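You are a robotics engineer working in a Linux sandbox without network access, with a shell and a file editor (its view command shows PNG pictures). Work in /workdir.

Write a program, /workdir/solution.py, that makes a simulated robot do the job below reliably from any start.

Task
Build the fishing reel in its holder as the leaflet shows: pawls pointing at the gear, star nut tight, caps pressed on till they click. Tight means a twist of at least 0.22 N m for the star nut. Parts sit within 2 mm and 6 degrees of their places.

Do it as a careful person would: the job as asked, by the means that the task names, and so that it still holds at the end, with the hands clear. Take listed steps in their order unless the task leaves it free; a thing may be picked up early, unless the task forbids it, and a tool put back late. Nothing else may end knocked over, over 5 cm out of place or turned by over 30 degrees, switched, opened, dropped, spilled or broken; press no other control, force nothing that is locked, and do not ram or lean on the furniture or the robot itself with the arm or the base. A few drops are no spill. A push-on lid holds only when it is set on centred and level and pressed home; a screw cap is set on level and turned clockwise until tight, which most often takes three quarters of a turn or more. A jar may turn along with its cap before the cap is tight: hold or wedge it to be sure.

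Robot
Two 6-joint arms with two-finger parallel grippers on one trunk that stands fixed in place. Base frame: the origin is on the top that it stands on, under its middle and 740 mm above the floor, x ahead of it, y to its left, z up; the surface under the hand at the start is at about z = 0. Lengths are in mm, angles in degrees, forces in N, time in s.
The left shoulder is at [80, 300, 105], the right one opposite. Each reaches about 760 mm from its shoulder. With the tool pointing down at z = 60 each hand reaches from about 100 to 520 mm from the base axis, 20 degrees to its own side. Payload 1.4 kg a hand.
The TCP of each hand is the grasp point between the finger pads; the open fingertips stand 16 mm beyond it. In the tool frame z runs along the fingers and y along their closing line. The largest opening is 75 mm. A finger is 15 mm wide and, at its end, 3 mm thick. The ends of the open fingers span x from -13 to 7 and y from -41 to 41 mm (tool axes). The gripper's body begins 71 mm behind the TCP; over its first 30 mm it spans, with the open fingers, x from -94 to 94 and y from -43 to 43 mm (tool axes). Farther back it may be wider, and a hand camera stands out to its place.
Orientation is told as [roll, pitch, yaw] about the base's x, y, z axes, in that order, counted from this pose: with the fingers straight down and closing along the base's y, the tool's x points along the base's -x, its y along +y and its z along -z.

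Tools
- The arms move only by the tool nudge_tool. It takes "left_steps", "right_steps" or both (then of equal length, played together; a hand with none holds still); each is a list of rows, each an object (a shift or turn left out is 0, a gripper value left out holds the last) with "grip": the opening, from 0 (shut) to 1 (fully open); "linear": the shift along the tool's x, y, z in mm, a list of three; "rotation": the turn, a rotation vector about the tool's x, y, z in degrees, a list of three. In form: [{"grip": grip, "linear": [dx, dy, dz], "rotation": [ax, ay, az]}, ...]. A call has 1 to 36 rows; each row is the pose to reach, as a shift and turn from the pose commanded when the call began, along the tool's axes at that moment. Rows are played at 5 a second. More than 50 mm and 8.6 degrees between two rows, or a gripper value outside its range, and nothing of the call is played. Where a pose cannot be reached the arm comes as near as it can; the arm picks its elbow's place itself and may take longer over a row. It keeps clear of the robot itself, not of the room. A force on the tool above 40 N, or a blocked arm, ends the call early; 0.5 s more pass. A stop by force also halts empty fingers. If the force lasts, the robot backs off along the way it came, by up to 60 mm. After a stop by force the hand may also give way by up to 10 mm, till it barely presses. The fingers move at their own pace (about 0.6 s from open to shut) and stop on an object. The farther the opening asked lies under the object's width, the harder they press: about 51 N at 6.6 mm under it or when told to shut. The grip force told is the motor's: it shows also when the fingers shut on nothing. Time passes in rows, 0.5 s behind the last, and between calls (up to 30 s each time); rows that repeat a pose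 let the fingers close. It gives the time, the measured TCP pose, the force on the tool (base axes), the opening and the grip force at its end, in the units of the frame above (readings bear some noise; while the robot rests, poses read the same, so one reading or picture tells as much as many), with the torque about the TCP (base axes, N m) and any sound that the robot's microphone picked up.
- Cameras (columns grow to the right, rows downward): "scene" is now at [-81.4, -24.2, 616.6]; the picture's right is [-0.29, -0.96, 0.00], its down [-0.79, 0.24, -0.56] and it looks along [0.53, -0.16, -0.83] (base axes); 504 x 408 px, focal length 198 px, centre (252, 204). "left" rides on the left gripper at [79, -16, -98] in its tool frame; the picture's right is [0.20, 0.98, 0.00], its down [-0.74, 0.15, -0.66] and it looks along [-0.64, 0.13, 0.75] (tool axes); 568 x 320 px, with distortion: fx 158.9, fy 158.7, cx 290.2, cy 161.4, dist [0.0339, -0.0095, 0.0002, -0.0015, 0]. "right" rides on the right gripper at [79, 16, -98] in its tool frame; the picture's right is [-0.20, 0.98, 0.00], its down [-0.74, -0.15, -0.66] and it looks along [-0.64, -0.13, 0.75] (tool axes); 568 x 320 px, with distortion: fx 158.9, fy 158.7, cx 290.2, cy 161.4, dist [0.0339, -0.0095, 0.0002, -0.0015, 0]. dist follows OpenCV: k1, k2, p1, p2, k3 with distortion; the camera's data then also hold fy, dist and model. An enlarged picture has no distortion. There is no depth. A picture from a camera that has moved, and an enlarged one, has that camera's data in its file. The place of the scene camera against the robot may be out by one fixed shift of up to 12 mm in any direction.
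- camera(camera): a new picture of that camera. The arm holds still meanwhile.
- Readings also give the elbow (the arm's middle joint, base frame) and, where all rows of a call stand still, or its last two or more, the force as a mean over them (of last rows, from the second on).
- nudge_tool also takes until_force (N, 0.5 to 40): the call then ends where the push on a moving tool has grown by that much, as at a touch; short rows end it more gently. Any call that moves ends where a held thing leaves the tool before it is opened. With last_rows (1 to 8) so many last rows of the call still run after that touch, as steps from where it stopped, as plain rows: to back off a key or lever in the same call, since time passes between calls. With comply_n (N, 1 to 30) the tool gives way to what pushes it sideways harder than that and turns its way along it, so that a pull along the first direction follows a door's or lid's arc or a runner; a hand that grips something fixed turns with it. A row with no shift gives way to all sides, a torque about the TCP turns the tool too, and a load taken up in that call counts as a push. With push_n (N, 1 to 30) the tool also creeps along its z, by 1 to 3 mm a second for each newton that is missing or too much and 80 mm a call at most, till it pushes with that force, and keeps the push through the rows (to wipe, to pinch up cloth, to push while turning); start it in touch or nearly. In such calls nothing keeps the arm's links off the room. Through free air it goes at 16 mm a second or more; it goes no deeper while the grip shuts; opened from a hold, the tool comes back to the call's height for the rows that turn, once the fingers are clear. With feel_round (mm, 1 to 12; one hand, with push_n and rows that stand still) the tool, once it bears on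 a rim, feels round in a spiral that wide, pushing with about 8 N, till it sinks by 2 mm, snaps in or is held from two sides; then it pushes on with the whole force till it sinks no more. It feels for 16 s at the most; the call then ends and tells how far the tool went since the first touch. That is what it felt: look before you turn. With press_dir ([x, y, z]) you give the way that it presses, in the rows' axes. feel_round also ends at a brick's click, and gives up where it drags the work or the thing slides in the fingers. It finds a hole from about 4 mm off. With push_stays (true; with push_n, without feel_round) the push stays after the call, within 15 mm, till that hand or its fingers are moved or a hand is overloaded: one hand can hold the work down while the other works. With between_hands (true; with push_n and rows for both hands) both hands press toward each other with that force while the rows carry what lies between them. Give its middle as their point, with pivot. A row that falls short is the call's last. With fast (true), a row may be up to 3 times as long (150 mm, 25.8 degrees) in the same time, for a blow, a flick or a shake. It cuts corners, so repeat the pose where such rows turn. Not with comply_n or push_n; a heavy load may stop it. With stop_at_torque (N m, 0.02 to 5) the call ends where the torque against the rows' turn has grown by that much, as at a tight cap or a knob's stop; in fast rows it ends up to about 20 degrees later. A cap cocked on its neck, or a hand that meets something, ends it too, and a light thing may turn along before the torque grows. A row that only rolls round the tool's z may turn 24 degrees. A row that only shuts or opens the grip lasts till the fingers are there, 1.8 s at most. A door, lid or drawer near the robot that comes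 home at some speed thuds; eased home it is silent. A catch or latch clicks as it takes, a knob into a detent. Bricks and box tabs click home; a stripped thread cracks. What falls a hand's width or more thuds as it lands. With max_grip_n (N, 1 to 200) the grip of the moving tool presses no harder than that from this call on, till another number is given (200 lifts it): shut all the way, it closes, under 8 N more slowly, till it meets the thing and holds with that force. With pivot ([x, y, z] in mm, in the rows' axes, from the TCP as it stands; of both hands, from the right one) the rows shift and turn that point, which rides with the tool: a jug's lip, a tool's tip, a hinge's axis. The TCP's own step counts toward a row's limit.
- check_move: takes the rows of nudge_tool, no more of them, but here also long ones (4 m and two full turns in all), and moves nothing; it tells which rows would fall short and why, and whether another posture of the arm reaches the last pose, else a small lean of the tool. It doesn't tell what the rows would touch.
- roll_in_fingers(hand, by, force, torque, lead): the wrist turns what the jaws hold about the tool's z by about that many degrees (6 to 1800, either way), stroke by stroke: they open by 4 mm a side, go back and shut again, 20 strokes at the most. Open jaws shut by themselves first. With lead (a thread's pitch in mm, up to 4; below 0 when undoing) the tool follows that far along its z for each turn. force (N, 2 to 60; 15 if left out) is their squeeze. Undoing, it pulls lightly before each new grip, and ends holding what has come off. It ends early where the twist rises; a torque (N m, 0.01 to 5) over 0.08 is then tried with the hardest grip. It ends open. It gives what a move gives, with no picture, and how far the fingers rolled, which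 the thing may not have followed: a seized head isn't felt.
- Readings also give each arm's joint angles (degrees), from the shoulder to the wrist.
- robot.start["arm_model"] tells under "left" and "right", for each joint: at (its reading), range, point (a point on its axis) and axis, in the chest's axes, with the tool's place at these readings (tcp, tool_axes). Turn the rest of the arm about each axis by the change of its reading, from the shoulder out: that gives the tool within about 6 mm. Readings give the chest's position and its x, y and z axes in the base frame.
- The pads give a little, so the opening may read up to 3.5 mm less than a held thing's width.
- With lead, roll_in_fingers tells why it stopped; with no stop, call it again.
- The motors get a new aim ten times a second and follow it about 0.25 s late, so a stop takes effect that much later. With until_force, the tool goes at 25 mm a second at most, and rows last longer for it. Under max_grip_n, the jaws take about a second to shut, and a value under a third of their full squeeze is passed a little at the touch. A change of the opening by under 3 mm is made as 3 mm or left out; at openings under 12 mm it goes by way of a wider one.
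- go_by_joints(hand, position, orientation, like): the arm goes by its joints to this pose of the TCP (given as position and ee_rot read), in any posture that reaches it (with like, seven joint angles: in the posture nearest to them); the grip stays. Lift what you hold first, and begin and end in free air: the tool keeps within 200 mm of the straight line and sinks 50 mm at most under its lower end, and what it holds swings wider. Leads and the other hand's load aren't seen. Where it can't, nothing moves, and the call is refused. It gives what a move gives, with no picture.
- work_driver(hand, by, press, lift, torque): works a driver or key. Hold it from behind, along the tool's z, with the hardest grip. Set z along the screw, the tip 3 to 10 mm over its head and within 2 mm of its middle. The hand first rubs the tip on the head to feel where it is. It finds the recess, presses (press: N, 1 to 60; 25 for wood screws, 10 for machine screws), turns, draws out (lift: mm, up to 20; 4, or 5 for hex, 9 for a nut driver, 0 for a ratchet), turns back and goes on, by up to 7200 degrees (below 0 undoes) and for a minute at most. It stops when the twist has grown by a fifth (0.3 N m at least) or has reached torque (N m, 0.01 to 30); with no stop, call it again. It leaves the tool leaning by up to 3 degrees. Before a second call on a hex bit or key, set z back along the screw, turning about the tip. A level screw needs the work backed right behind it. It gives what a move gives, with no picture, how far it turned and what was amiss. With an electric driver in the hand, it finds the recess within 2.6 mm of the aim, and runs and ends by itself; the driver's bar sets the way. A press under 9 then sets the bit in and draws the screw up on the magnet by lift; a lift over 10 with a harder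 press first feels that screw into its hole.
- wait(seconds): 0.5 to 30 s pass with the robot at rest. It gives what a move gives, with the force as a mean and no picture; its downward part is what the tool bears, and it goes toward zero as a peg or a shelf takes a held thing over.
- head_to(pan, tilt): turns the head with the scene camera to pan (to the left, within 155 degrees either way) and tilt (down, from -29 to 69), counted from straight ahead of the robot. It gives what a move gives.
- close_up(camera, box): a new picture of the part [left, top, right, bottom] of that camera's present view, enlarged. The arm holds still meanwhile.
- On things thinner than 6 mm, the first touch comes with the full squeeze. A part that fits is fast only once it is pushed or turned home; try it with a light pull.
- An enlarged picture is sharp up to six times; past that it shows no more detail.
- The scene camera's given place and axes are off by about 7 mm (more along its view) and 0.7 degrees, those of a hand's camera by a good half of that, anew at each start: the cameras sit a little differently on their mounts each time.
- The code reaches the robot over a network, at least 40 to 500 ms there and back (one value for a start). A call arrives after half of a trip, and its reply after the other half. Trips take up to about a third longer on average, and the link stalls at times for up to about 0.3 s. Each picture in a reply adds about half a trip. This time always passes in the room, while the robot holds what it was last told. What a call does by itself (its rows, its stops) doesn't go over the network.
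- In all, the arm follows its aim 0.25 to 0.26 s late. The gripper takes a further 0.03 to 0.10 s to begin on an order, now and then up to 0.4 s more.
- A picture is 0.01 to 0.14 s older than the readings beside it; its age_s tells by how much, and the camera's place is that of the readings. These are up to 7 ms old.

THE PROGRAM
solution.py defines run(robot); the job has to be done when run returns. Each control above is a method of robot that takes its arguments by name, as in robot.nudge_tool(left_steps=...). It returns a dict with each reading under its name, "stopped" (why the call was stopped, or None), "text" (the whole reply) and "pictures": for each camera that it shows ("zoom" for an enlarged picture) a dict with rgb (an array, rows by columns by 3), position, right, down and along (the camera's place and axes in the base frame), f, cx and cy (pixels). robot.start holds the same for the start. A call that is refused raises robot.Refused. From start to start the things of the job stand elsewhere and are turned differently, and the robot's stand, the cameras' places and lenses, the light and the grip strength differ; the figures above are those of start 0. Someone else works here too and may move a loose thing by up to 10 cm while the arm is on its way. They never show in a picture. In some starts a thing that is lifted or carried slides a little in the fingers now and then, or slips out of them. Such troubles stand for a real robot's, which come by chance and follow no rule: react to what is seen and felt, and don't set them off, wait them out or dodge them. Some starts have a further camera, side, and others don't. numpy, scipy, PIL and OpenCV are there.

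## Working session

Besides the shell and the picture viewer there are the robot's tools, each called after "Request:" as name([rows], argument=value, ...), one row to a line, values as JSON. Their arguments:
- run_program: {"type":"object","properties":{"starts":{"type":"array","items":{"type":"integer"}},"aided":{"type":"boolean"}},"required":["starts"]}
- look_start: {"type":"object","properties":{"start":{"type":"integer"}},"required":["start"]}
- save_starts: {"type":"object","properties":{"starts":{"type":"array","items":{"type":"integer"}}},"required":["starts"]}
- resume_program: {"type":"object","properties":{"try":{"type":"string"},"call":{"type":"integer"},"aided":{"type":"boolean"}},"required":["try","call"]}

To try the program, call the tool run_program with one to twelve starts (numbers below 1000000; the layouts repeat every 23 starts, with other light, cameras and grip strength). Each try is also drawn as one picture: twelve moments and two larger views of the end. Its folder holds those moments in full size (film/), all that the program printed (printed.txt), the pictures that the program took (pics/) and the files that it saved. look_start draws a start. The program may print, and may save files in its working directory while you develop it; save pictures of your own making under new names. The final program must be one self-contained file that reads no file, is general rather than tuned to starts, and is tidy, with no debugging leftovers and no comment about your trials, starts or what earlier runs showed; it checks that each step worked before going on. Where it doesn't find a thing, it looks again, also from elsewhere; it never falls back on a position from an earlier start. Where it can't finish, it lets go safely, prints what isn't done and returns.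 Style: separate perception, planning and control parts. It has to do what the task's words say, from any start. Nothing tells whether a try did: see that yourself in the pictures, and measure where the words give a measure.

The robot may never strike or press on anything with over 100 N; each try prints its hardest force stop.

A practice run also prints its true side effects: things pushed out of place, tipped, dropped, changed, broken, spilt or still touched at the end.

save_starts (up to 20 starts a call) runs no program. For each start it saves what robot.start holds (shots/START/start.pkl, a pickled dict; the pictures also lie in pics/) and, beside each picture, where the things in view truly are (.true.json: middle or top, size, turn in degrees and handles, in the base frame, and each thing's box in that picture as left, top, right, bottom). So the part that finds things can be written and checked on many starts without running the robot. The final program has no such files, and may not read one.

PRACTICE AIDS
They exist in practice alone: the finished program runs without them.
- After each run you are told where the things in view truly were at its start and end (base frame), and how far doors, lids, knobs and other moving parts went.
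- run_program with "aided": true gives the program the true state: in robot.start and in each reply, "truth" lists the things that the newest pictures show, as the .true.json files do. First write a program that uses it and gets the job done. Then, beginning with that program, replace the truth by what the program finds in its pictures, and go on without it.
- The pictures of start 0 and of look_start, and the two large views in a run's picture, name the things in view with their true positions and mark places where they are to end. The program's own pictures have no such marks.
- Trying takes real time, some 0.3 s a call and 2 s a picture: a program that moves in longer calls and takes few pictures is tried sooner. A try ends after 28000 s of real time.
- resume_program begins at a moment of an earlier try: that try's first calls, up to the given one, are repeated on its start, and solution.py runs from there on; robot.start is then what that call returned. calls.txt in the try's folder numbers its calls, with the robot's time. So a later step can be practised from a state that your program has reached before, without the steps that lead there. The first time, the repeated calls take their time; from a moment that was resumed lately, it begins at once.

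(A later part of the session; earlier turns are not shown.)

Request:
run_program(starts=[99,122,145,105,92,94,97,101,108,128,95,103], aided=true)

```text
start 99: the program ran to its end; ended at 4636 s after 2983 calls; force stops 0; side effects: none; picture: runs/041_start99/film.png
truly, at the start (base frame, mm): reel back plate middle [789.0, 315.0, 49.0], turned -47.0 degrees; check pawl middle [598.0, 294.0, 5.0], turned 11.0 degrees; ratchet gear middle [711.0, 413.0, 5.0], turned -67.0 degrees; ball bearing middle [469.0, 189.0, 4.0], turned 110.0 degrees; line spool middle [172.0, 192.0, 29.0], turned -115.0 degrees; ball bearing middle [534.0, 221.0, 4.0], turned -72.0 degrees; cork washer middle [193.0, -16.0, 17.0], turned -148.0 degrees; pressure plate middle [165.0, -93.0, 4.0], turned -107.0 degrees; spacer sleeve middle [88.0, -29.0, 6.0], turned -91.0 degrees; reel handle middle [325.0, 298.0, 13.0], turned 5.0 degrees; reel handle middle [316.0, -10.0, 13.0], turned 24.0 degrees; line guard middle [420.0, 260.0, 21.0], turned 2.0 degrees; star nut middle [220.0, -220.0, 6.0], turned -32.0 degrees; spindle cap middle [89.0, -180.0, 7.0], turned -81.0 degrees; handle cap middle [613.0, 227.0, 7.0], turned -149.0 degrees; handle cap middle [514.0, 144.0, 7.0], turned -72.0 degrees
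truly, at the end (base frame, mm): reel back plate middle [361.0, 164.0, 67.0], turned -136.0 degrees; check pawl middle [335.0, 146.0, 29.0], turned 44.0 degrees; ball bearing middle [357.0, 167.0, 68.0], turned 110.0 degrees; line spool middle [358.0, 167.0, 65.0], turned -118.0 degrees; pressure plate middle [358.0, 167.0, 79.0], turned -62.0 degrees; reel handle middle [339.0, 131.0, 73.0], turned -81.0 degrees; reel handle middle [377.0, 203.0, 73.0], turned 118.0 degrees; line guard middle [328.0, 227.0, 42.0], turned -149.0 degrees; star nut middle [358.0, 167.0, 101.0], turned -24.0 degrees; spindle cap middle [358.0, 167.0, 115.0], turned -30.0 degrees; handle cap middle [338.0, 131.0, 92.0], turned -177.0 degrees; handle cap middle [377.0, 203.0, 92.0], turned -68.0 degrees; leaflet middle [-147.0, -867.0, 133.0], turned -162.0 degrees; lantern hood middle [-361.0, -544.0, 18.0], turned -135.0 degrees; reel grease box middle [325.0, -396.0, 30.0], turned -137.0 degrees; wire guard middle [-410.0, -693.0, 48.0], turned -135.0 degrees
183 Once more: the back plate slipped out of the fingers
843 Once more: the bearing isn't where it was
856 Once more: the bearing isn't where it was
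1676 Once more: the arm was stopped on its way
1724 Once more: the arm was stopped on its way
2154 Once more: the line guard isn't where it was
3365 Once more: the tipped line guard 180 isn't where it was
4625 The reel is built.

start 122: the program ran to its end; ended at 1875 s after 1504 calls; force stops 0; side effects: none; picture: runs/041_start122/film.png
truly, at the start (base frame, mm): reel back plate middle [789.0, 315.0, 49.0], turned -47.0 degrees; check pawl middle [598.0, 294.0, 5.0], turned 11.0 degrees; ratchet gear middle [711.0, 413.0, 5.0], turned -67.0 degrees; ball bearing middle [469.0, 189.0, 4.0], turned 110.0 degrees; line spool middle [172.0, 192.0, 29.0], turned -115.0 degrees; ball bearing middle [534.0, 221.0, 4.0], turned -72.0 degrees; cork washer middle [193.0, -16.0, 17.0], turned -148.0 degrees; pressure plate middle [165.0, -93.0, 4.0], turned -107.0 degrees; spacer sleeve middle [88.0, -29.0, 6.0], turned -91.0 degrees; reel handle middle [325.0, 298.0, 13.0], turned 5.0 degrees; reel handle middle [316.0, -10.0, 13.0], turned 24.0 degrees; line guard middle [420.0, 260.0, 21.0], turned 2.0 degrees; star nut middle [220.0, -220.0, 6.0], turned -32.0 degrees; spindle cap middle [89.0, -180.0, 7.0], turned -81.0 degrees; handle cap middle [613.0, 227.0, 7.0], turned -149.0 degrees; handle cap middle [514.0, 144.0, 7.0], turned -72.0 degrees
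truly, at the end (base frame, mm): reel back plate middle [360.0, 164.0, 67.0], turned -136.0 degrees; check pawl middle [335.0, 145.0, 29.0], turned 43.0 degrees; ratchet gear middle [357.0, 167.0, 30.0], turned -113.0 degrees; ball bearing middle [357.0, 167.0, 68.0], turned 50.0 degrees; line spool middle [357.0, 167.0, 65.0], turned -117.0 degrees; pressure plate middle [358.0, 167.0, 79.0], turned -47.0 degrees; reel handle middle [339.0, 130.0, 73.0], turned -80.0 degrees; reel handle middle [376.0, 203.0, 73.0], turned 117.0 degrees; line guard middle [310.0, 215.0, 44.0], turned -136.0 degrees; star nut middle [357.0, 167.0, 101.0], turned -18.0 degrees; spindle cap middle [357.0, 167.0, 115.0], turned -52.0 degrees; handle cap middle [339.0, 130.0, 92.0], turned -178.0 degrees; handle cap middle [376.0, 204.0, 92.0], turned -69.0 degrees; leaflet middle [-171.0, -833.0, 133.0], turned -135.0 degrees; lantern hood middle [-361.0, -544.0, 18.0], turned -135.0 degrees; reel grease box middle [325.0, -396.0, 30.0], turned -137.0 degrees
1402 Once more: the arm was stopped on its way
1864 The reel is built.

start 145: the program ran to its end; ended at 2905 s after 2247 calls; force stops 0; side effects: none; picture: runs/041_start145/film.png
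truly, at the start (base frame, mm): reel back plate middle [789.0, 315.0, 49.0], turned -47.0 degrees; check pawl middle [598.0, 294.0, 5.0], turned 11.0 degrees; ratchet gear middle [711.0, 413.0, 5.0], turned -67.0 degrees; ball bearing middle [469.0, 189.0, 4.0], turned 110.0 degrees; line spool middle [172.0, 192.0, 29.0], turned -115.0 degrees; ball bearing middle [534.0, 221.0, 4.0], turned -72.0 degrees; cork washer middle [193.0, -16.0, 17.0], turned -148.0 degrees; pressure plate middle [165.0, -93.0, 4.0], turned -107.0 degrees; spacer sleeve middle [88.0, -29.0, 6.0], turned -91.0 degrees; reel handle middle [325.0, 298.0, 13.0], turned 5.0 degrees; reel handle middle [316.0, -10.0, 13.0], turned 24.0 degrees; line guard middle [420.0, 260.0, 21.0], turned 2.0 degrees; star nut middle [220.0, -220.0, 6.0], turned -32.0 degrees; spindle cap middle [89.0, -180.0, 7.0], turned -81.0 degrees; handle cap middle [613.0, 227.0, 7.0], turned -149.0 degrees; handle cap middle [514.0, 144.0, 7.0], turned -72.0 degrees
truly, at the end (base frame, mm): reel back plate middle [360.0, 164.0, 67.0], turned -136.0 degrees; check pawl middle [335.0, 145.0, 29.0], turned 44.0 degrees; ratchet gear middle [357.0, 167.0, 29.0], turned -117.0 degrees; ball bearing middle [357.0, 167.0, 68.0], turned 50.0 degrees; line spool middle [357.0, 167.0, 64.0], turned -123.0 degrees; pressure plate middle [357.0, 167.0, 79.0], turned -80.0 degrees; reel handle middle [335.0, 132.0, 72.0], turned -84.0 degrees; line guard middle [310.0, 215.0, 44.0], turned -136.0 degrees; star nut middle [357.0, 167.0, 100.0], turned -106.0 degrees; spindle cap middle [357.0, 167.0, 115.0], turned -12.0 degrees; handle cap middle [379.0, 201.0, 92.0], turned -59.0 degrees; leaflet middle [-171.0, -833.0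, 133.0], turned -135.0 degrees; lantern hood middle [-361.0, -544.0, 18.0], turned -135.0 degrees; reel grease box middle [325.0, -396.0, 30.0], turned -137.0 degrees; wire guard middle [-410.0, -693.0, 48.0], turned -135.0 degrees
231 Once more: the pawl has to be taken anew
1612 Once more: the arm was stopped on its way
1660 Once more: the arm was stopped on its way
1712 Once more: the arm was stopped on its way
1813 Once more: the arm was stopped on its way
1869 Once more: no free way for the arm
1954 Once more: the arm was stopped on its way
2017 Once more: no free way for the arm
2101 Once more: the arm was stopped on its way
2146 Once more: the arm was stopped on its way
2190 Once more: the arm was stopped on its way
2233 Once more: the arm was stopped on its way
2278 Once more: the arm was stopped on its way
2322 Once more: the arm was stopped on its way
2893 The reel is built.

start 105: the program ran to its end; ended at 1488 s after 1328 calls; force stops 0; side effects: none; picture: runs/041_start105/film.png
truly, at the start (base frame, mm): reel back plate middle [480.0, 312.0, 49.0], turned 85.0 degrees; check pawl middle [375.0, 457.0, 5.0], turned -159.0 degrees; ratchet gear middle [562.0, 525.0, 5.0], turned 127.0 degrees; ball bearing middle [291.0, 416.0, 4.0], turned 134.0 degrees; line spool middle [234.0, 265.0, 29.0], turned 137.0 degrees; ball bearing middle [414.0, 491.0, 4.0], turned -98.0 degrees; cork washer middle [308.0, -49.0, 17.0], turned -155.0 degrees; pressure plate middle [295.0, 49.0, 4.0], turned -174.0 degrees; reel handle middle [365.0, -83.0, 13.0], turned -167.0 degrees; line guard middle [355.0, 524.0, 21.0], turned 110.0 degrees; handle cap middle [602.0, 114.0, 7.0], turned -92.0 degrees; handle cap middle [556.0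, 131.0, 7.0], turned -97.0 degrees; reel grease box middle [325.0, -396.0, 30.0], turned -137.0 degrees; washer rest middle [308.0, -49.0, 8.0], turned -155.0 degrees; leaflet middle [601.0, -83.0, 133.0], turned -135.0 degrees
truly, at the end (base frame, mm): reel back plate middle [359.0, 164.0, 67.0], turned -136.0 degrees; check pawl middle [334.0, 145.0, 29.0], turned 43.0 degrees; ratchet gear middle [357.0, 167.0, 30.0], turned 67.0 degrees; ball bearing middle [357.0, 167.0, 38.0], turned 88.0 degrees; line spool middle [357.0, 167.0, 65.0], turned 64.0 degrees; ball bearing middle [356.0, 167.0, 68.0], turned -144.0 degrees; pressure plate middle [357.0, 167.0, 79.0], turned -144.0 degrees; line guard middle [309.0, 215.0, 44.0], turned 44.0 degrees; handle cap middle [339.0, 130.0, 92.0], turned -135.0 degrees; handle cap middle [374.0, 204.0, 92.0], turned -77.0 degrees; leaflet middle [-171.0, -833.0, 133.0], turned -135.0 degrees; reel grease box middle [325.0, -396.0, 30.0], turned -137.0 degrees; lantern hood middle [-361.0, -544.0, 18.0], turned -135.0 degrees
1480 The reel is built.

start 92: the program ran to its end; ended at 2255 s after 1477 calls; force stops 0; side effects: none; picture: runs/041_start92/film.png
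truly, at the start (base frame, mm): reel back plate middle [184.0, -76.0, 49.0], turned 140.0 degrees; check pawl middle [107.0, 82.0, 5.0], turned -32.0 degrees; ratchet gear middle [70.0, 152.0, 5.0], turned 41.0 degrees; ball bearing middle [520.0, -95.0, 4.0], turned 180.0 degrees; line spool middle [628.0, -484.0, 29.0], turned 125.0 degrees; ball bearing middle [349.0, -14.0, 4.0], turned -120.0 degrees; cork washer middle [633.0, -281.0, 17.0], turned -59.0 degrees; pressure plate middle [353.0, -442.0, 4.0], turned 97.0 degrees; spacer sleeve middle [815.0, -326.0, 6.0], turned -22.0 degrees; reel handle middle [764.0, -285.0, 13.0], turned 85.0 degrees; reel handle middle [571.0, -165.0, 13.0], turned -42.0 degrees; line guard middle [391.0, -70.0, 21.0], turned 149.0 degrees; star nut middle [455.0, -388.0, 6.0], turned 153.0 degrees; spindle cap middle [687.0, -345.0, 7.0], turned 49.0 degrees; handle cap middle [493.0, -63.0, 7.0], turned 124.0 degrees; sea line box middle [354.0, 354.0, 55.0], turned -37.0 degrees
truly, at the end (base frame, mm): reel back plate middle [403.0, -206.0, 67.0], turned -45.0 degrees; ball bearing middle [400.0, -209.0, 68.0], turned 165.0 degrees; line spool middle [400.0, -209.0, 64.0], turned 134.0 degrees; ball bearing middle [400.0, -209.0, 38.0], turned -160.0 degrees; cork washer middle [400.0, -209.0, 73.0], turned -65.0 degrees; pressure plate middle [400.0, -209.0, 79.0], turned 106.0 degrees; spacer sleeve middle [400.0, -209.0, 89.0], turned -18.0 degrees; reel handle middle [428.0, -238.0, 72.0], turned 55.0 degrees; reel handle middle [371.0, -180.0, 72.0], turned -60.0 degrees; line guard middle [351.0, -258.0, 44.0], turned 135.0 degrees; star nut middle [400.0, -209.0, 100.0], turned 109.0 degrees; spindle cap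 middle [400.0, -209.0, 115.0], turned 35.0 degrees; handle cap middle [371.0, -180.0, 92.0], turned -80.0 degrees; handle cap middle [429.0, -239.0, 92.0], turned 109.0 degrees; sea line box middle [354.0, 354.0, 55.0], turned -37.0 degrees
238 Once more: the pawl can't be lined up
2244 The reel is built.

start 94: the program ran to its end; ended at 2567 s after 1922 calls; force stops 0; side effects: reel bench reel grease was pushed out of place; picture: runs/041_start94/film.png
truly, at the start (base frame, mm): reel back plate middle [381.0, 310.0, 49.0], turned -69.0 degrees; check pawl middle [275.0, 447.0, 5.0], turned -113.0 degrees; ratchet gear middle [582.0, 357.0, 5.0], turned -23.0 degrees; ball bearing middle [533.0, 398.0, 4.0], turned -103.0 degrees; line spool middle [-79.0, -99.0, 29.0], turned -126.0 degrees; ball bearing middle [695.0, 330.0, 4.0], turned 150.0 degrees; cork washer middle [304.0, -34.0, 17.0], turned -142.0 degrees; pressure plate middle [381.0, 80.0, 4.0], turned -33.0 degrees; spacer sleeve middle [399.0, 2.0, 6.0], turned -176.0 degrees; reel handle middle [167.0, 204.0, 13.0], turned 74.0 degrees; reel handle middle [146.0, 5.0, 13.0], turned -44.0 degrees; line guard middle [198.0, 462.0, 21.0], turned 73.0 degrees; star nut middle [143.0, 127.0, 6.0], turned -119.0 degrees; spindle cap middle [164.0, -157.0, 7.0], turned 95.0 degrees; handle cap middle [581.0, 244.0, 7.0], turned -55.0 degrees; handle cap middle [549.0, 143.0, 7.0], turned 128.0 degrees
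truly, at the end (base frame, mm): reel back plate middle [290.0, 164.0, 67.0], turned -136.0 degrees; check pawl middle [265.0, 145.0, 29.0], turned 42.0 degrees; ratchet gear middle [287.0, 167.0, 30.0], turned -70.0 degrees; ball bearing middle [287.0, 167.0, 38.0], turned -135.0 degrees; line spool middle [287.0, 167.0, 65.0], turned -116.0 degrees; ball bearing middle [287.0, 167.0, 68.0], turned 89.0 degrees; cork washer middle [287.0, 167.0, 74.0], turned -153.0 degrees; pressure plate middle [287.0, 167.0, 79.0], turned 28.0 degrees; spacer sleeve middle [287.0, 167.0, 89.0], turned -160.0 degrees; line guard middle [240.0, 216.0, 44.0], turned 44.0 degrees; star nut middle [287.0, 167.0, 101.0], turned -136.0 degrees; spindle cap middle [287.0, 167.0, 115.0], turned 35.0 degrees; handle cap middle [269.0, 130.0, 92.0], turned -82.0 degrees; handle cap middle [305.0, 204.0, 92.0], turned 134.0 degrees; leaflet middle [-241.0, -833.0, 133.0], turned -135.0 degrees
2557 The reel is built.

start 97: the program ran to its end; ended at 1681 s after 1382 calls; force stops 0; side effects: none; picture: runs/041_start97/film.png
truly, at the start (base frame, mm): reel back plate middle [184.0, -128.0, 49.0], turned 112.0 degrees; ratchet gear middle [225.0, 61.0, 5.0], turned 73.0 degrees; ball bearing middle [393.0, -77.0, 4.0], turned 85.0 degrees; line spool middle [509.0, -408.0, 29.0], turned -160.0 degrees; ball bearing middle [296.0, 107.0, 4.0], turned 98.0 degrees; cork washer middle [593.0, -258.0, 17.0], turned -43.0 degrees; pressure plate middle [647.0, -598.0, 4.0], turned 75.0 degrees; spacer sleeve middle [624.0, -210.0, 6.0], turned -47.0 degrees; reel handle middle [506.0, -570.0, 13.0], turned -18.0 degrees; reel handle middle [363.0, -469.0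, 13.0], turned -25.0 degrees; line guard middle [50.0, 52.0, 21.0], turned -46.0 degrees; star nut middle [636.0, -343.0, 6.0], turned -173.0 degrees; handle cap middle [357.0, -43.0, 7.0], turned 5.0 degrees; handle cap middle [448.0, -46.0, 7.0], turned -42.0 degrees; sea line box middle [354.0, 354.0, 55.0], turned -37.0 degrees; leaflet middle [664.0, -12.0, 133.0], turned -46.0 degrees
truly, at the end (base frame, mm): reel back plate middle [403.0, -205.0, 67.0], turned -46.0 degrees; ball bearing middle [400.0, -208.0, 68.0], turned -22.0 degrees; line spool middle [400.0, -208.0, 64.0], turned 139.0 degrees; pressure plate middle [400.0, -208.0, 79.0], turned 104.0 degrees; spacer sleeve middle [400.0, -208.0, 89.0], turned -63.0 degrees; reel handle middle [370.0, -181.0, 72.0], turned 32.0 degrees; line guard middle [351.0, -255.0, 44.0], turned 134.0 degrees; star nut middle [400.0, -208.0, 100.0], turned 109.0 degrees; spindle cap middle [400.0, -208.0, 115.0], turned 56.0 degrees; handle cap middle [370.0, -181.0, 92.0], turned -19.0 degrees; handle cap middle [431.0, -235.0, 92.0], turned -68.0 degrees
1672 The reel is built.

start 101: the program ran to its end; ended at 2401 s after 1871 calls; force stops 0; side effects: none; picture: runs/041_start101/film.png
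truly, at the start (base frame, mm): reel back plate middle [292.0, 389.0, 49.0], turned 36.0 degrees; check pawl middle [543.0, 375.0, 5.0], turned -83.0 degrees; ratchet gear middle [800.0, 451.0, 5.0], turned 116.0 degrees; ball bearing middle [665.0, 303.0, 4.0], turned 121.0 degrees; line spool middle [165.0, 75.0, 29.0], turned -117.0 degrees; ball bearing middle [431.0, 330.0, 4.0], turned 83.0 degrees; cork washer middle [434.0, 21.0, 17.0], turned -165.0 degrees; pressure plate middle [106.0, -55.0, 4.0], turned -143.0 degrees; spacer sleeve middle [335.0, -89.0, 6.0], turned -141.0 degrees; reel handle middle [76.0, -20.0, 13.0], turned -64.0 degrees; reel handle middle [291.0, -211.0, 13.0], turned -99.0 degrees; line guard middle [500.0, 332.0, 21.0], turned 142.0 degrees; star nut middle [201.0, -129.0, 6.0], turned -76.0 degrees; spindle cap middle [33.0, -104.0, 7.0], turned -124.0 degrees; handle cap middle [503.0, 121.0, 7.0], turned 160.0 degrees; handle cap middle [529.0, 172.0, 7.0], turned 109.0 degrees
truly, at the end (base frame, mm): reel back plate middle [360.0, 164.0, 67.0], turned -136.0 degrees; check pawl middle [335.0, 145.0, 29.0], turned 42.0 degrees; ball bearing middle [357.0, 167.0, 68.0], turned 75.0 degrees; line spool middle [357.0, 167.0, 64.0], turned -135.0 degrees; ball bearing middle [357.0, 167.0, 38.0], turned 41.0 degrees; cork washer middle [357.0, 167.0, 73.0], turned -171.0 degrees; pressure plate middle [357.0, 167.0, 79.0], turned -104.0 degrees; line guard middle [310.0, 216.0, 44.0], turned 44.0 degrees; star nut middle [357.0, 167.0, 100.0], turned -104.0 degrees; spindle cap middle [357.0, 167.0, 115.0], turned -170.0 degrees; handle cap middle [328.0, 138.0, 92.0], turned 131.0 degrees; leaflet middle [-164.0, -870.0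, 133.0], turned -143.0 degrees; lantern hood middle [-361.0, -544.0, 18.0], turned -135.0 degrees; reel grease box middle [325.0, -396.0, 30.0], turned -137.0 degrees; wire guard middle [-410.0, -693.0, 48.0], turned -135.0 degrees
740 Once more: the pawl isn't where it was
900 Once more: the gear can't be reached this way
1138 Once more: the spool slipped out of the fingers
2125 Once more: the arm was stopped on its way
2392 The reel is built.

start 108: the program ran to its end; ended at 1524 s after 1377 calls; force stops 0; side effects: none; picture: runs/041_start108/film.png
truly, at the start (base frame, mm): reel back plate middle [515.0, 390.0, 49.0], turned -135.0 degrees; check pawl middle [385.0, 499.0, 5.0], turned 14.0 degrees; check pawl middle [408.0, 448.0, 5.0], turned -116.0 degrees; line spool middle [240.0, 133.0, 29.0], turned 130.0 degrees; ball bearing middle [541.0, 224.0, 4.0], turned -21.0 degrees; cork washer middle [343.0, 35.0, 17.0], turned -152.0 degrees; pressure plate middle [218.0, -174.0, 4.0], turned 113.0 degrees; spacer sleeve middle [175.0, -35.0, 6.0], turned 66.0 degrees; reel handle middle [433.0, 75.0, 13.0], turned 141.0 degrees; reel handle middle [64.0, 67.0, 13.0], turned 129.0 degrees; line guard middle [647.0, 319.0, 21.0], turned 119.0 degrees; star nut middle [29.0, 161.0, 6.0], turned 158.0 degrees; spindle cap middle [103.0, -151.0, 7.0], turned -24.0 degrees; handle cap middle [608.0, 294.0, 7.0], turned 70.0 degrees; handle cap middle [428.0, 358.0, 7.0], turned -142.0 degrees; reel grease box middle [325.0, -325.0, 30.0], turned -137.0 degrees
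truly, at the end (base frame, mm): reel back plate middle [359.0, 235.0, 67.0], turned -136.0 degrees; check pawl middle [379.0, 260.0, 29.0], turned -135.0 degrees; check pawl middle [334.0, 216.0, 29.0], turned 44.0 degrees; line spool middle [356.0, 238.0, 65.0], turned -118.0 degrees; cork washer middle [356.0, 238.0, 74.0], turned -122.0 degrees; pressure plate middle [356.0, 238.0, 79.0], turned 173.0 degrees; reel handle middle [337.0, 201.0, 73.0], turned 66.0 degrees; reel handle middle [375.0, 273.0, 73.0], turned -153.0 degrees; line guard middle [309.0, 286.0, 44.0], turned 44.0 degrees; star nut middle [356.0, 238.0, 101.0], turned -75.0 degrees; spindle cap middle [356.0, 238.0, 115.0], turned 81.0 degrees; handle cap middle [375.0, 274.0, 92.0], turned 59.0 degrees; handle cap middle [337.0, 201.0, 92.0], turned -155.0 degrees; leaflet middle [-171.0, -763.0, 133.0], turned -135.0 degrees; lantern hood middle [-361.0, -474.0, 18.0], turned -135.0 degrees; reel grease box middle [325.0, -325.0, 30.0], turned -137.0 degrees
1515 The reel is built.

start 128: the program ran to its end; ended at 1643 s after 1505 calls; force stops 0; side effects: none; picture: runs/041_start128/film.png
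truly, at the start (base frame, mm): reel back plate middle [480.0, 312.0, 49.0], turned 85.0 degrees; check pawl middle [375.0, 457.0, 5.0], turned -159.0 degrees; check pawl middle [559.0, 425.0, 5.0], turned 122.0 degrees; ratchet gear middle [562.0, 525.0, 5.0], turned 127.0 degrees; ball bearing middle [291.0, 416.0, 4.0], turned 134.0 degrees; line spool middle [234.0, 265.0, 29.0], turned 137.0 degrees; ball bearing middle [414.0, 491.0, 4.0], turned -98.0 degrees; cork washer middle [308.0, -49.0, 17.0], turned -155.0 degrees; pressure plate middle [295.0, 49.0, 4.0], turned -174.0 degrees; spacer sleeve middle [7.0, -219.0, 6.0], turned 41.0 degrees; reel handle middle [365.0, -83.0, 13.0], turned -167.0 degrees; reel handle middle [82.0, 111.0, 13.0], turned 58.0 degrees; line guard middle [355.0, 524.0, 21.0], turned 110.0 degrees; star nut middle [137.0, 143.0, 6.0], turned -131.0 degrees; spindle cap middle [144.0, -197.0, 7.0], turned -91.0 degrees; handle cap middle [602.0, 114.0, 7.0], turned -92.0 degrees
truly, at the end (base frame, mm): reel back plate middle [360.0, 164.0, 67.0], turned -136.0 degrees; check pawl middle [334.0, 145.0, 29.0], turned 42.0 degrees; check pawl middle [379.0, 189.0, 29.0], turned -135.0 degrees; ratchet gear middle [357.0, 167.0, 30.0], turned 65.0 degrees; ball bearing middle [357.0, 167.0, 38.0], turned 89.0 degrees; line spool middle [357.0, 167.0, 65.0], turned 64.0 degrees; ball bearing middle [357.0, 167.0, 68.0], turned -142.0 degrees; pressure plate middle [357.0, 167.0, 79.0], turned -145.0 degrees; line guard middle [310.0, 216.0, 44.0], turned 44.0 degrees; star nut middle [357.0, 167.0, 101.0], turned -136.0 degrees; handle cap middle [339.0, 130.0, 92.0], turned -105.0 degrees; handle cap middle [375.0, 204.0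, 92.0], turned -77.0 degrees; leaflet middle [-171.0, -833.0, 133.0], turned -135.0 degrees; reel grease box middle [325.0, -396.0, 30.0], turned -137.0 degrees; lantern hood middle [-361.0, -544.0, 18.0], turned -135.0 degrees
236 Once more: the pawl can't be reached this way
1633 The reel is built.

start 95: the program ran to its end; ended at 1097 s after 1010 calls; force stops 0; side effects: none; picture: runs/041_start95/film.png
truly, at the start (base frame, mm): reel back plate middle [176.0, 53.0, 49.0], turned -92.0 degrees; ratchet gear middle [328.0, 98.0, 5.0], turned -95.0 degrees; ball bearing middle [356.0, 169.0, 4.0], turned -161.0 degrees; line spool middle [439.0, -222.0, 29.0], turned -80.0 degrees; ball bearing middle [374.0, 302.0, 4.0], turned -15.0 degrees; cork washer middle [382.0, -405.0, 17.0], turned -121.0 degrees; pressure plate middle [478.0, -509.0, 4.0], turned -122.0 degrees; spacer sleeve middle [275.0, -358.0, 6.0], turned -170.0 degrees; reel handle middle [454.0, -384.0, 13.0], turned -107.0 degrees; reel handle middle [182.0, -266.0, 13.0], turned 77.0 degrees; line guard middle [467.0, 76.0, 21.0], turned 85.0 degrees; star nut middle [222.0, -601.0, 6.0], turned 140.0 degrees; spindle cap middle [288.0, -510.0, 7.0], turned -159.0 degrees; handle cap middle [416.0, 67.0, 7.0], turned -66.0 degrees; handle cap middle [490.0, 25.0, 7.0], turned -158.0 degrees; washer rest middle [382.0, -405.0, 8.0], turned -121.0 degrees
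truly, at the end (base frame, mm): reel back plate middle [290.0, -180.0, 67.0], turned -90.0 degrees; ratchet gear middle [286.0, -180.0, 30.0], turned -135.0 degrees; ball bearing middle [287.0, -180.0, 38.0], turned 168.0 degrees; line spool middle [286.0, -180.0, 65.0], turned -67.0 degrees; ball bearing middle [286.0, -180.0, 68.0], turned -91.0 degrees; cork washer middle [406.0, -379.0, 6.0], turned -93.0 degrees; pressure plate middle [478.0, -509.0, 4.0], turned -122.0 degrees; spacer sleeve middle [275.0, -358.0, 6.0], turned -170.0 degrees; reel handle middle [454.0, -384.0, 13.0], turned -107.0 degrees; reel handle middle [182.0, -266.0, 13.0], turned 77.0 degrees; line guard middle [467.0, 76.0, 21.0], turned 85.0 degrees; spindle cap middle [288.0, -510.0, 7.0], turned -159.0 degrees; handle cap middle [416.0, 67.0, 7.0], turned -66.0 degrees
192 Once more: the pawl isn't where it was
247 Once more: the arm was stopped on its way
445 Once more: the spool slipped out of the fingers
667 Once more: the cork washer slipped out of the fingers
888 Once more: the cork washer isn't where it was
896 Once more: the cork washer isn't where it was
906 Once more: the cork washer isn't where it was
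916 Once more: the cork washer isn't where it was
928 Once more: the cork washer isn't where it was
941 Once more: the cork washer isn't where it was
954 Once more: the cork washer isn't where it was
969 Once more: the cork washer isn't where it was
981 Once more: the cork washer isn't where it was
991 Once more: the cork washer isn't where it was
1002 Once more: the cork washer isn't where it was
1011 Once more: the cork washer isn't where it was
1020 Once more: the cork washer isn't where it was
1032 Once more: the cork washer isn't where it was
1044 Once more: the cork washer isn't where it was
1055 Once more: the cork washer isn't where it was
1066 Once more: the cork washer isn't where it was
1078 Once more: the cork washer isn't where it was
1091 Once more: the cork washer isn't where it was
1091 Stopped: the cork washer isn't fitted. Not done: cork washer, pressure plate, sleeve, star nut, spindle cap, handle, handle, handle cap, handle cap, line guard

start 103: the program ran to its end; ended at 1911 s after 1486 calls; force stops 0; side effects: none; picture: runs/041_start103/film.png
truly, at the start (base frame, mm): reel back plate middle [274.0, 338.0, 49.0], turned -87.0 degrees; check pawl middle [502.0, 438.0, 5.0], turned -29.0 degrees; check pawl middle [581.0, 389.0, 5.0], turned -118.0 degrees; ratchet gear middle [576.0, 323.0, 5.0], turned 32.0 degrees; ball bearing middle [781.0, 350.0, 4.0], turned -79.0 degrees; line spool middle [123.0, 106.0, 29.0], turned -12.0 degrees; ball bearing middle [656.0, 252.0, 4.0], turned 144.0 degrees; cork washer middle [404.0, -52.0, 17.0], turned -133.0 degrees; pressure plate middle [228.0, -249.0, 4.0], turned 138.0 degrees; spacer sleeve middle [315.0, -80.0, 6.0], turned -80.0 degrees; reel handle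 middle [250.0, 139.0, 13.0], turned 158.0 degrees; reel handle middle [265.0, 56.0, 13.0], turned 50.0 degrees; line guard middle [459.0, 333.0, 21.0], turned 78.0 degrees; star nut middle [123.0, -56.0, 6.0], turned -25.0 degrees; spindle cap middle [163.0, -205.0, 7.0], turned -167.0 degrees; handle cap middle [620.0, 186.0, 7.0], turned -23.0 degrees
truly, at the end (base frame, mm): reel back plate middle [360.0, 164.0, 67.0], turned -136.0 degrees; check pawl middle [335.0, 145.0, 29.0], turned 44.0 degrees; check pawl middle [380.0, 189.0, 29.0], turned -135.0 degrees; ratchet gear middle [357.0, 167.0, 29.0], turned -4.0 degrees; ball bearing middle [357.0, 167.0, 68.0], turned -105.0 degrees; line spool middle [358.0, 167.0, 64.0], turned 47.0 degrees; ball bearing middle [357.0, 167.0, 38.0], turned 117.0 degrees; cork washer middle [358.0, 167.0, 74.0], turned -138.0 degrees; pressure plate middle [358.0, 167.0, 79.0], turned -112.0 degrees; line guard middle [310.0, 216.0, 44.0], turned 44.0 degrees; star nut middle [358.0, 167.0, 100.0], turned -36.0 degrees; spindle cap middle [358.0, 167.0, 115.0], turned -136.0 degrees; handle cap middle [330.0, 137.0, 92.0], turned -139.0 degrees; leaflet middle [-171.0, -833.0, 133.0], turned -135.0 degrees; reel grease box middle [325.0, -396.0, 30.0], turned -137.0 degrees; lantern hood middle [-361.0, -544.0, 18.0], turned -135.0 degrees
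843 Once more: the pressure plate slipped out of the fingers
1901 The reel is built.
```

```bash
cd /workdir && cat tr.sh && cat dig.py && cat dev/trace.py | head -150
```

```text
#!/bin/bash
# tr.sh RUN [from-pattern] [lines]
f=$(ls -d /workdir/runs/$1/ | head -1)trace.txt
if [ -n "$2" ]; then sed -n "/$2/,\$p" $f; else cat $f; fi | sed -E 's/\[ +/[/g; s/ +/ /g; s/\. / /g; s/\.\]/]/g; s/\.0,/,/g; s/\.0\)/)/g' | cut -c1-${W:-200} | head -${3:-200}
import sys,glob,re,numpy as np
# stat.py RUN : per-start digest
for d in sorted(glob.glob(f'runs/{sys.argv[1]}*')):
    L=open(d+'/trace.txt').read().split('\n');print('==',d[5:],end=' ');first=False;out=[];fit=''
    for l in L:
        l=re.sub(r'\s+',' ',l.replace('[ ','[')).strip()
        if '==== FIT' in l: fit=l.split()[3]
        if 'closed' in l: first=True
        m=re.search(r'held (#\d+) (.*?) ([\d.]+) gap ([\d.]+) d \[(.*?)\] \[(.*?)\]',l)
        if m:
            dd=np.array(m[5].split(),float);r=np.array(m[6].split(),float)
            if float(m[3])<.35 or np.linalg.norm(dd)>(3 if first else .7) or np.linalg.norm(r[:2])>(3 if first else 1.2): out.append(f'{fit}: '+l)
            first=False
        if re.search('PRINT|TEXT|DRAG|SET_DOWN|PRESS|TURN|RECOVER',l): out.append(f'{fit}: '+l[:int(sys.argv[2]) if len(sys.argv)>2 else 130])
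    print('last fit',fit,L[-2][:30]);[print('  ',o) for o in out]
# ---- dev tracing ----
import pickle,time,os,traceback
np.set_printoptions(precision=1,suppress=True,linewidth=200)
_T=open('trace.txt','w');_N=[0];_B=[None];_RT=[0]
def T(*a): _T.write(f'{_RT[0]:6.1f} '+' '.join(f'{x:.2f}' if isinstance(x,float) else str(x) for x in a)+'\n');_T.flush()
def _pack(v): return dict(png=cv2.imencode('.jpg',v.rgb[:,:,::-1],[1,96,cv2.IMWRITE_JPEG_SAMPLING_FACTOR,cv2.IMWRITE_JPEG_SAMPLING_FACTOR_444])[1],filled=cv2.imencode('.png',v.filled.astype('u1'))[1],f=v.f,centre=v.centre,pose=(v.pose.p,v.pose.R))
def _shot(tag,view,items,**kw):
    _N[0]+=1;os.makedirs('dbg',exist_ok=True)
    e=_pack(view);e.update(tag=tag,t=_RT[0],items=[(k.name,p.p,p.R) for k,p in items],**kw);pickle.dump(e,open(f'dbg/{_N[0]:04d}.pkl','wb'));return f'#{_N[0]}'
def _things(sc): return [(t.kind.name,t.pose.p,t.pose.R,t.state,t.merit) for t in sc.things]
def _wrap(cls,name):
    def deco(f):
        old=getattr(cls,name);setattr(cls,name,lambda *a,**k:f(old,*a,**k));return f
    return deco
@_wrap(Posture,'note')
def _(old,s,r): _RT[0]=r['t'];old(s,r)
@_wrap(Arm,'note')
def _(old,s,r):
    old(s,r);x=r['text']
    for l in x.split('\n'):
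        if not(l.startswith(('left_','right_','chest','head ','t:','left joints allow','right joints allow')) or not l.strip()): T('  TEXT',l[:260])
    if r['stopped']: T('  STOPPED',r['stopped'])
@_wrap(HandEye,'follow')
def _(old,s,view,thing,others=(),*a,**k):
    t0=s.posture.tool;p0=thing.pose;L=[];g=globals();lo=g['locate']
    g['locate']=lambda *a,**k:(L.append(lo(*a,**k)),L[-1])[1]
    try: f=old(s,view,thing,others,*a,**k)
    finally: g['locate']=lo
    t1=s.posture.tool
    n=_shot('follow',view,[(thing.kind,t0.inverse()@L[0].pose)],gap=s.posture.gap,tool=(t1.p,t1.R),read=s.posture.read,side=s.posture.linkage.side,things=_things(_B[0].scene))
    T('  follow',n,thing.kind.name,'ok' if f else 'FAIL',*(['ASTRAY'] if k.get('astray') else []),L[0].score,int(L[0].count),'tool',t1.p-t0.p,rotation_vector(t1.R@t0.R.T),'thing',(thing.pose.p-p0.p)[:2],round(wrap(thing.pose.yaw-p0.yaw),1));return f
_H=[None]
@_wrap(HandEye,'held')
def _(old,s,view,kind,exp,shift,*a):
    f=old(s,view,kind,exp,shift,*a)
    if shift is not SLIDING[0]: _H[0]=f;return f
    g=_H[0];w=f.score>max(g.score+.12,.3);b=f if w else g;n=_shot('held',view,[(kind,b.pose)],gap=s.posture.gap)
    T('  held',n,kind.name,b.score,'gap',s.posture.gap,'d',b.pose.p-exp.p,rotation_vector(b.pose.R@exp.R.T),'SLID from' if w else 'wide',(g if w else f).score);return f
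@_wrap(HandEye,'calibrate')
def _(old,s): r=old(s);T('calib',r,s.mount.p);return r
@_wrap(HandEye,'look_round')
def _(old,s,sc,*a,**k):
    V=[];ov=s.view;s.view=lambda *a:(V.append(ov(*a)),V[-1])[1]
    try: r=old(s,sc,*a,**k)
    finally: del s.view
    t=s.posture.tool;n=V[0] and _shot('round',V[0],[(x.kind,t.inverse()@x.pose) for x in r],gap=s.posture.gap,tool=(t.p,t.R))
    T(' round',n,[f'{x.kind.name} {x.merit:.2f} {x.pose.p[:2]}' for x in r],'err',s.posture.errors);return r
@_wrap(Scene,'survey')
def _(old,s,v):
    t=time.process_time();old(s,v);n=_shot('survey',v,[],qs={a.side:a.posture.read for a in _B[0].arms});T('survey',n,time.process_time()-t,len(s.things))
@_wrap(Bench,'survey')
def _(old,s): old(s);T('scene',[f'{x.kind.name[:9]} {x.merit:.2f} {x.pose.p[:2].astype(int)}' for x in s.scene.things])
@_wrap(Bench,'__init__')
def _(old,s,r): _B[0]=s;old(s,r)
@_wrap(Bench,'pick')
def _(old,s,arm,t,g): T('PICK',arm.side,t.kind.name,t.pose.p,'r',int(arm.linkage.reach_to(t.pose.p)),'way',int(wrap(g.way+t.pose.yaw-arm.linkage.direction_to(t.pose.p))),'lean',g.lean,'spare',g.spare);return old(s,arm,t,g)
@_wrap(Builder,'best_plan')
def _(old,s,t,seat,*a):
    r=old(s,t,seat,*a)
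    if t in s.scene.things: T(' plan',t.kind.name,r and (r[0].side,round(float(r[1]),1),r[2].lean))
    return r
@_wrap(Bench,'set_down')
def _(old,s,arm,p,*a): T('SET_DOWN',arm.side,p.p);return old(s,arm,p,*a)
@_wrap(Arm,'slide')
def _(old,s,tool,*a,**k):
    d=tool.p-s.tool.p;r=old(s,tool,*a,**k);P=(0,0,16)
    T('   slide',d,'miss',s.tool(P)-tool(P),round(s.tool.turn_to(tool),1),'F',np.array(s.reply[s.side+'_force']),*(['load z',s.load.pose.p[2]] if s.load else ['tip z',lowest_point(hand_shape(20),s.tool)[2]]),*(['push',s.push] if s.push else []));return r
@_wrap(Arm,'travel')
def _(old,s,st,*a,**k): T(' travel',s.side,[s.posture.tool_at(q).p.astype(int).tolist() for q in st]);return old(s,st,*a,**k)
@_wrap(HandEye,'seated')
def _(old,s,kind,place,rise,others):
    V=[];ov=s.view;s.view=lambda *a:(V.append(ov(*a)),V[-1])[1];L=[];g=globals();lo=g['refine'];g['refine']=lambda *a,**k:(L.append(lo(*a,**k)),L[-1])[1]
    try: b=old(s,kind,place,rise,others)
    finally: del s.view;g['refine']=lo
    t=s.posture.tool;n=V[0] and _shot('measure',V[0],[(kind,t.inverse()@b.pose)],gap=s.posture.gap,tool=(t.p,t.R),things=_things(_B[0].scene));r=place.inverse()@b.pose
    T(' MEASURE',n,kind.name,b.score,int(b.count),r.p,round(r.yaw,1),round(r.tilt,1),'rival',max([f.score for f in L if abs(f.pose.p[2]-b.pose.p[2])>2 and f.count>.3*b.count]+[0.]));return b
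@_wrap(Builder,'straighten')
def _(old,s,arm,seat,a): T('TURN',a);return old(s,arm,seat,a)
@_wrap(Bench,'in_the_way')
def _(old,s,arm,t): r=old(s,arm,t);T('DRAG blocker of',t.kind.name,r and r.kind.name);return r
_ps=plan_stroke
def plan_stroke(room,t,*a):
    r=_ps(room,t,*a);T('DRAG',t.kind.name,'r',int(room.posture.linkage.reach_to(t.pose.p)),r and ('lean',int(angle_between(r.tool.axis,-UP)),'q',room.posture.nearest_joints(r.poses(t)[0])[0].astype(int),'style',r.style,'len',int(norm(r.shift))));return r
_bl=best_lie
def best_lie(v,t,o):
    k,f=_bl(v,t,o);n=_shot('lie',v,[(k,f.pose)],was=(t.kind.name,t.pose.p),others=_things(_B[0].scene),bl=[(p.p,p.R) for _,p in v.blockers],truth=_LT[0]);T('LIE',n,t.kind.name,'->',k.name,f.score,f.pose.p,int(f.pose.yaw),'slant',int(angle_between(v.pose.p-f.pose.p,UP)));return k,f
@_wrap(Bench,'stand_up')
def _(old,s,arm,t,*a): T('STAND_UP',t.kind.name);r=old(s,arm,t,*a);T('STOOD',r,getattr(t.kind,'angle',0));return r
for _k in FALLEN_KINDS[1:]: _k.name+=f' {_k.angle}'+'b'*(_k.turn<0)
_LT=[None]
@_wrap(Builder,'press_home')
def _(old,s,*a): T('PRESS');return old(s,*a)
@_wrap(Arm,'swing')
def _(old,s,t,ab,an,*a,**k):
    r=old(s,t,ab,an,*a,**k)
    if s.load: T('  swing',an,'z',s.load.pose.p[2],'xy',(s.load.pose.p-ab)[:2],'ft',s.twist,'gap',s.gap)
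    return r
@_wrap(Posture,'felt')
def _(old,s,p,h): T('  felt',p[2]-h);old(s,p,h)
@_wrap(Arm,'close')
def _(old,s,f): old(s,f);T('  closed',s.gap,s.reply[s.side+'_finger_force'])
@_wrap(Builder,'fit')
def _(old,s,seat):
    if seat not in s.fitted: pickle.dump(_state(s),open(f'state{SEATS.index(seat)}.pkl','wb'))
    T('==== FIT',SEATS.index(seat),seat.kind.name,'call',s.robot.n,'cpu',int(time.process_time()));return old(s,seat)
def _state(s):
    return dict(things=[(t.kind.name,t.pose.p,t.pose.R,t.state,{k.name:v for k,v in t.merits.items()},t.unsure) for t in s.scene.things],maps=(s.scene.bare,s.scene.foreign,s.scene.searched),n=s.robot.n,
      arms=[(a.aim,a.trail,a.posture.errors,a.posture.covariance,a.eye.mount.p,a.eye.mount.R) for a in s.arms])
_TR={}
def _truth(tr):
    for t in (tr['things'] if isinstance(tr,dict) else tr):
        key=t['name'];v=(tuple(t.get('centre',t.get('top',()))),t.get('yaw'),*(['tilt',t['tilt']] if t.get('tilt') else []))
        if key not in _TR: _TR[key]=[];_TR.setdefault('first',T('TRUTH0',t) or 1)
        if v not in _TR[key]:
            if _RT[0]>0: T('      TRUTH',key,*v)
            _TR[key].append(v)
class _Robot:
    def __init__(s,r): s._r=r;s.n=0;s.start=r.start;s.Refused=r.Refused
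    def __getattr__(s,k):
        f=getattr(s._r,k)
        def g(**kw):
            s.n+=1;r=f(**kw)
            if r.get('truth'): _truth(r['truth']);_LT[0]=r['truth']
            return r
        return g
_print=print
def print(*a): T('PRINT',*a);_print(f'{_RT[0]:.0f}',*a)
_run=run
_RESUME=None
def _resume(robot,k,st):
    r=robot.wait(seconds=0.5);r['pictures']={n:robot.camera(camera=n)['pictures'][n] for n in('scene','left','right')}
    robot.start=r;robot.n+=st['n'];b=Builder(robot);K={k.name:k for k in [*globals().values(),*FALLEN_KINDS] if isinstance(k,Kind)}
    for nm,p,R,state,m,u in st['things']:
        t=Thing(K[nm],Pose(p,R),{K[a]:v for a,v in m.items()},u);t.state=state;t.turned=state==LOOSE or k in(11,12) and nm=='spool';b.scene.things.append(t)
    b.fitted={seat:min(b.scene.all_of(seat.kind,FITTED),key=lambda t:norm(t.pose.p-b.seat_pose(seat).p)) for seat in SEATS[:k]}
    b.scene.bare,b.scene.foreign,b.scene.searched=st['maps'];b.scene.map_clutter()
    for a,x in zip(b.arms,st['arms']):
        a.aim,a.trail,a.posture.errors,a.posture.covariance=x[:4];a.eye.mount=Pose(*x[4:6])
    _hook(b,k,st)
def _hook(b,k,st):
    try:
        b.fitter=b.arms[1]
        for seat in STEPS[STEPS.index(SEATS[k]):]: b.fit(seat)
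    except Stuck as e: print('not done:',e)
    b.finish()
def run(robot):
    try: _resume(_Robot(robot),*_RESUME) if _RESUME else _run(_Robot(robot))
    except Exception: print(traceback.format_exc()[-900:])
    T('END cpu',time.process_time())
```

```bash
cd /workdir && sed -n 300,450p src/70_job.py
```

```text
            plan = turns and plan_move(room, thing, Pose(spot), 10, 0, LONG_LEANS, turns)
            if plan:
                self.pick(arm, thing, plan[1])
                self.set_down(arm, Pose(spot), turns)
                return True
        return False

    def draw(self, arm, thing, least, most):
        """Draws a thing over the table, stroke by stroke, till its reach is within bounds; tells if there was a stroke."""
        def beyond():
            return max(least - arm.linkage.reach_to(thing.pose.p), arm.linkage.reach_to(thing.pose.p) - most)

        failed = []
        for count in range(8):
            left, room = beyond(), self.room(arm, [thing])
            stroke = thing.kind in DRAWN and left > 0 and plan_stroke(room, thing, min(left + 20, 45.0), failed)
            if not stroke:
                return count > 0
            self.go(arm, arm.posture.nearest_joints(stroke.poses(thing)[0].raised(22))[0], 0.0)
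            for height in (14, 7):
                if not self.sight(arm, thing, 3.5):
                    raise Trouble(f"the {thing.kind.name} isn't where it was")
                arm.settle(stroke.poses(thing)[0].raised(height), within=1.5, tries=2)
            for tool in stroke.poses(thing)[::2]:
                arm.slide(tool, 5.0, free=False, push=LIGHT_PUSH)
            arm.slide(arm.tool.raised(20), free=False)
            thing.pose, thing.unsure = thing.pose.shifted(0.6 * stroke.shift), 12.0
            if not self.sight(arm, thing, 3.0, yaw_play=15.0):
                break
            if beyond() > left - 6:
                failed.append(stroke.style)
        return True

    def in_the_way(self, arm, thing):
        """The loose thing that most keeps a hand from taking or drawing a thing, or None."""
        loose = [other for other in self.scene.near(thing.pose.p, 260, [thing]) if other.state == LOOSE and other.kind is not WASHER]
        grasp = first_grasp(self.room(arm, loose), thing)
        stroke = None if grasp else plan_stroke(self.room(arm, loose + [thing]), thing)
        tools = [thing.pose @ grasp.part.inverse()] if grasp else stroke.poses(thing) if stroke else []
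        shapes = hand_shape(round(grasp.opening) if grasp else 0), camera_shape(arm.linkage.sign)

        def distance(other):
            points = other.pose(other.kind.shape.cloud)
            return min([FAR] + [shape.distances(tool.inverse()(points)).min() for tool in tools for shape in shapes])

        return min((other for other in loose if distance(other) < 25), key=distance, default=None)

    def make_handy(self, arm, thing, goal, suits=lambda pose: True, away_from=None, depth=0):
        """Takes one step toward having a thing where it suits: draws it in, carries it, or clears its neighbour away.

        Tells whether there was such a step.
        """
        def spots(reach):
            return free_spots(self.scene, thing, arm.linkage, goal, reach, away_from)[:6]

        reach = arm.linkage.reach_to(thing.pose.p)
        bounds = min(reach + 25, CRAMPED_REACH), max(reach - 25, SHORTEST_STROKE_REACH)
        if (self.draw(arm, thing, 0.0, EASY_REACH) or self.carry_to(arm, thing, spots(320), suits)
                or reach > 590 and self.carry_to(arm, thing, spots(480))
                or first_grasp(self.room(arm), thing) is None and self.draw(arm, thing, *bounds)):
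            return True
        blocker = self.in_the_way(arm, thing)
        if blocker is None or depth > 2:
            return False
        helper = self.handiest_arm(blocker)
        return self.make_handy(helper, self.confirm(helper, blocker), goal, away_from=thing.pose.p, depth=depth + 1)

    def stand_up(self, arm, thing, goal):
        """Takes one step toward having a tipped part upright: raises it by about a quarter turn, or lays it handy for that.

        Tells whether there was such a step.
        """
        room = self.room(arm)
        grasp = righting_grasp(room, thing)
        if grasp is None:
            return self.make_handy(arm, thing, goal, lambda pose: righting_grasp(room, Thing(thing.kind, pose)))
        self.pick(arm, thing, grasp)
        room, spots = self.room(arm), free_spots(self.scene, thing, arm.linkage, goal)[:4]
        for (kind, raised), spot in itertools.product(raised_grasps(thing.kind, grasp), spots):
            if settings_of(room, kind, raised, Pose(spot), 10, 0, turns=ALL_WAYS):
                thing.kind, arm.grasp = kind, raised
                self.set_down(arm, Pose(spot), ALL_WAYS)
                self.forget(thing)
                return True
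        raise Trouble(f"the {thing.kind.name} can't be stood up")

    def set_down(self, arm, place, turns=None):
        """Sets the load down on the table."""
        setting = settings_of(self.room(arm), arm.load.kind, arm.grasp, place, 10, TABLE_DROP, turns=turns, slack=1.0)
        if setting is None:
            raise Trouble(f"the {arm.load.kind.name} can't be set down")
        place = place @ Pose(R=rot_z(setting.turn))
        self.go(arm, arm.posture.nearest_joints(place.raised(18) @ arm.grasp.part.inverse())[0])
        self.check_load(arm)
        tool = place @ arm.grasp.part.inverse()
        arm.slide(tool.raised(6))
        arm.touch_down(tool.raised(3), 12.0 - setting.short)
        arm.relax()
        thing = arm.load
        self.let_go(arm, LOOSE, place.p[2] + thing.kind.shape.height)
        thing.pose, thing.unsure = thing.pose.raised(place.p[2] - thing.pose.p[2]), 3.0

    def let_go(self, arm, state, clear_of):
        """Opens the fingers and draws the hand straight up till its fingertips are above some height."""
        thing, opening = arm.load, arm.grasp.hold.width + 7
        thing.pose, thing.state = thing.pose.levelled(), state
        arm.load = None
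        arm.open(opening)
        arm.slide(arm.tool.raised(max(clear_of + 6 - arm.tool((0, 0, FINGERTIP))[2], 5)), 12.0)
        arm.grasp = None


class Builder(Bench):
    """Fits the parts one after the other."""

    def __init__(self, robot):
        super().__init__(robot)
        self.fitted, self.fitter = {}, None
        self.twist, self.tight_grips = 0.0, 0

    def seat_pose(self, seat):
        return self.scene.one(seat.base).pose @ seat.pose

    def built(self, but):
        """The things that sit on other seats than one, each centred on its pin."""
        for seat, thing in self.fitted.items():
            if seat is not but and seat.base is not HOLDER:
                thing.pose = Pose(self.seat_pose(seat).p, thing.pose.R)
        return [thing for seat, thing in self.fitted.items() if seat is not but]

    def best_plan(self, thing, seat, leans):
        """The arm that can best bring a thing to a seat, with cost and grasp; or None."""
        plans = [(plan_move(self.room(arm), thing, self.seat_pose(seat), seat.rise, seat.drop, leans), arm)
                 for arm in self.arms if thing.kind is seat.kind]
        plans = [(arm, *plan) for plan, arm in plans if plan and plan[0] < WORST_PLAN]
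        return min(plans, key=lambda plan: plan[1], default=None)

    def fetch(self, seat):
        """Gets a part for a seat into a hand that can fit it; a hand that leans far has to do only where no other can."""
        for leans in (LEANS,) if seat.kind is WASHER else (UPRIGHT_LEANS, LEANS):
            for _ in range(8):
                self.search(seat.kind)
                known = self.scene.loose(seat.kind)[:seat.kind.count]
                plans = {thing: self.best_plan(thing, seat, leans) for thing in known if thing.merit > 0.8 * known[0].merit}
                thing = min(plans, key=lambda thing: plans[thing][1] if plans[thing] else WORST_PLAN)
                arm = plans[thing][0] if plans[thing] else self.handiest_arm(thing)
                thing = self.confirm(arm, thing)
                plan = self.best_plan(thing, seat, leans)
                if plan and plan[0] is arm:
                    self.pick(arm, thing, plan[2])
                    return arm
```

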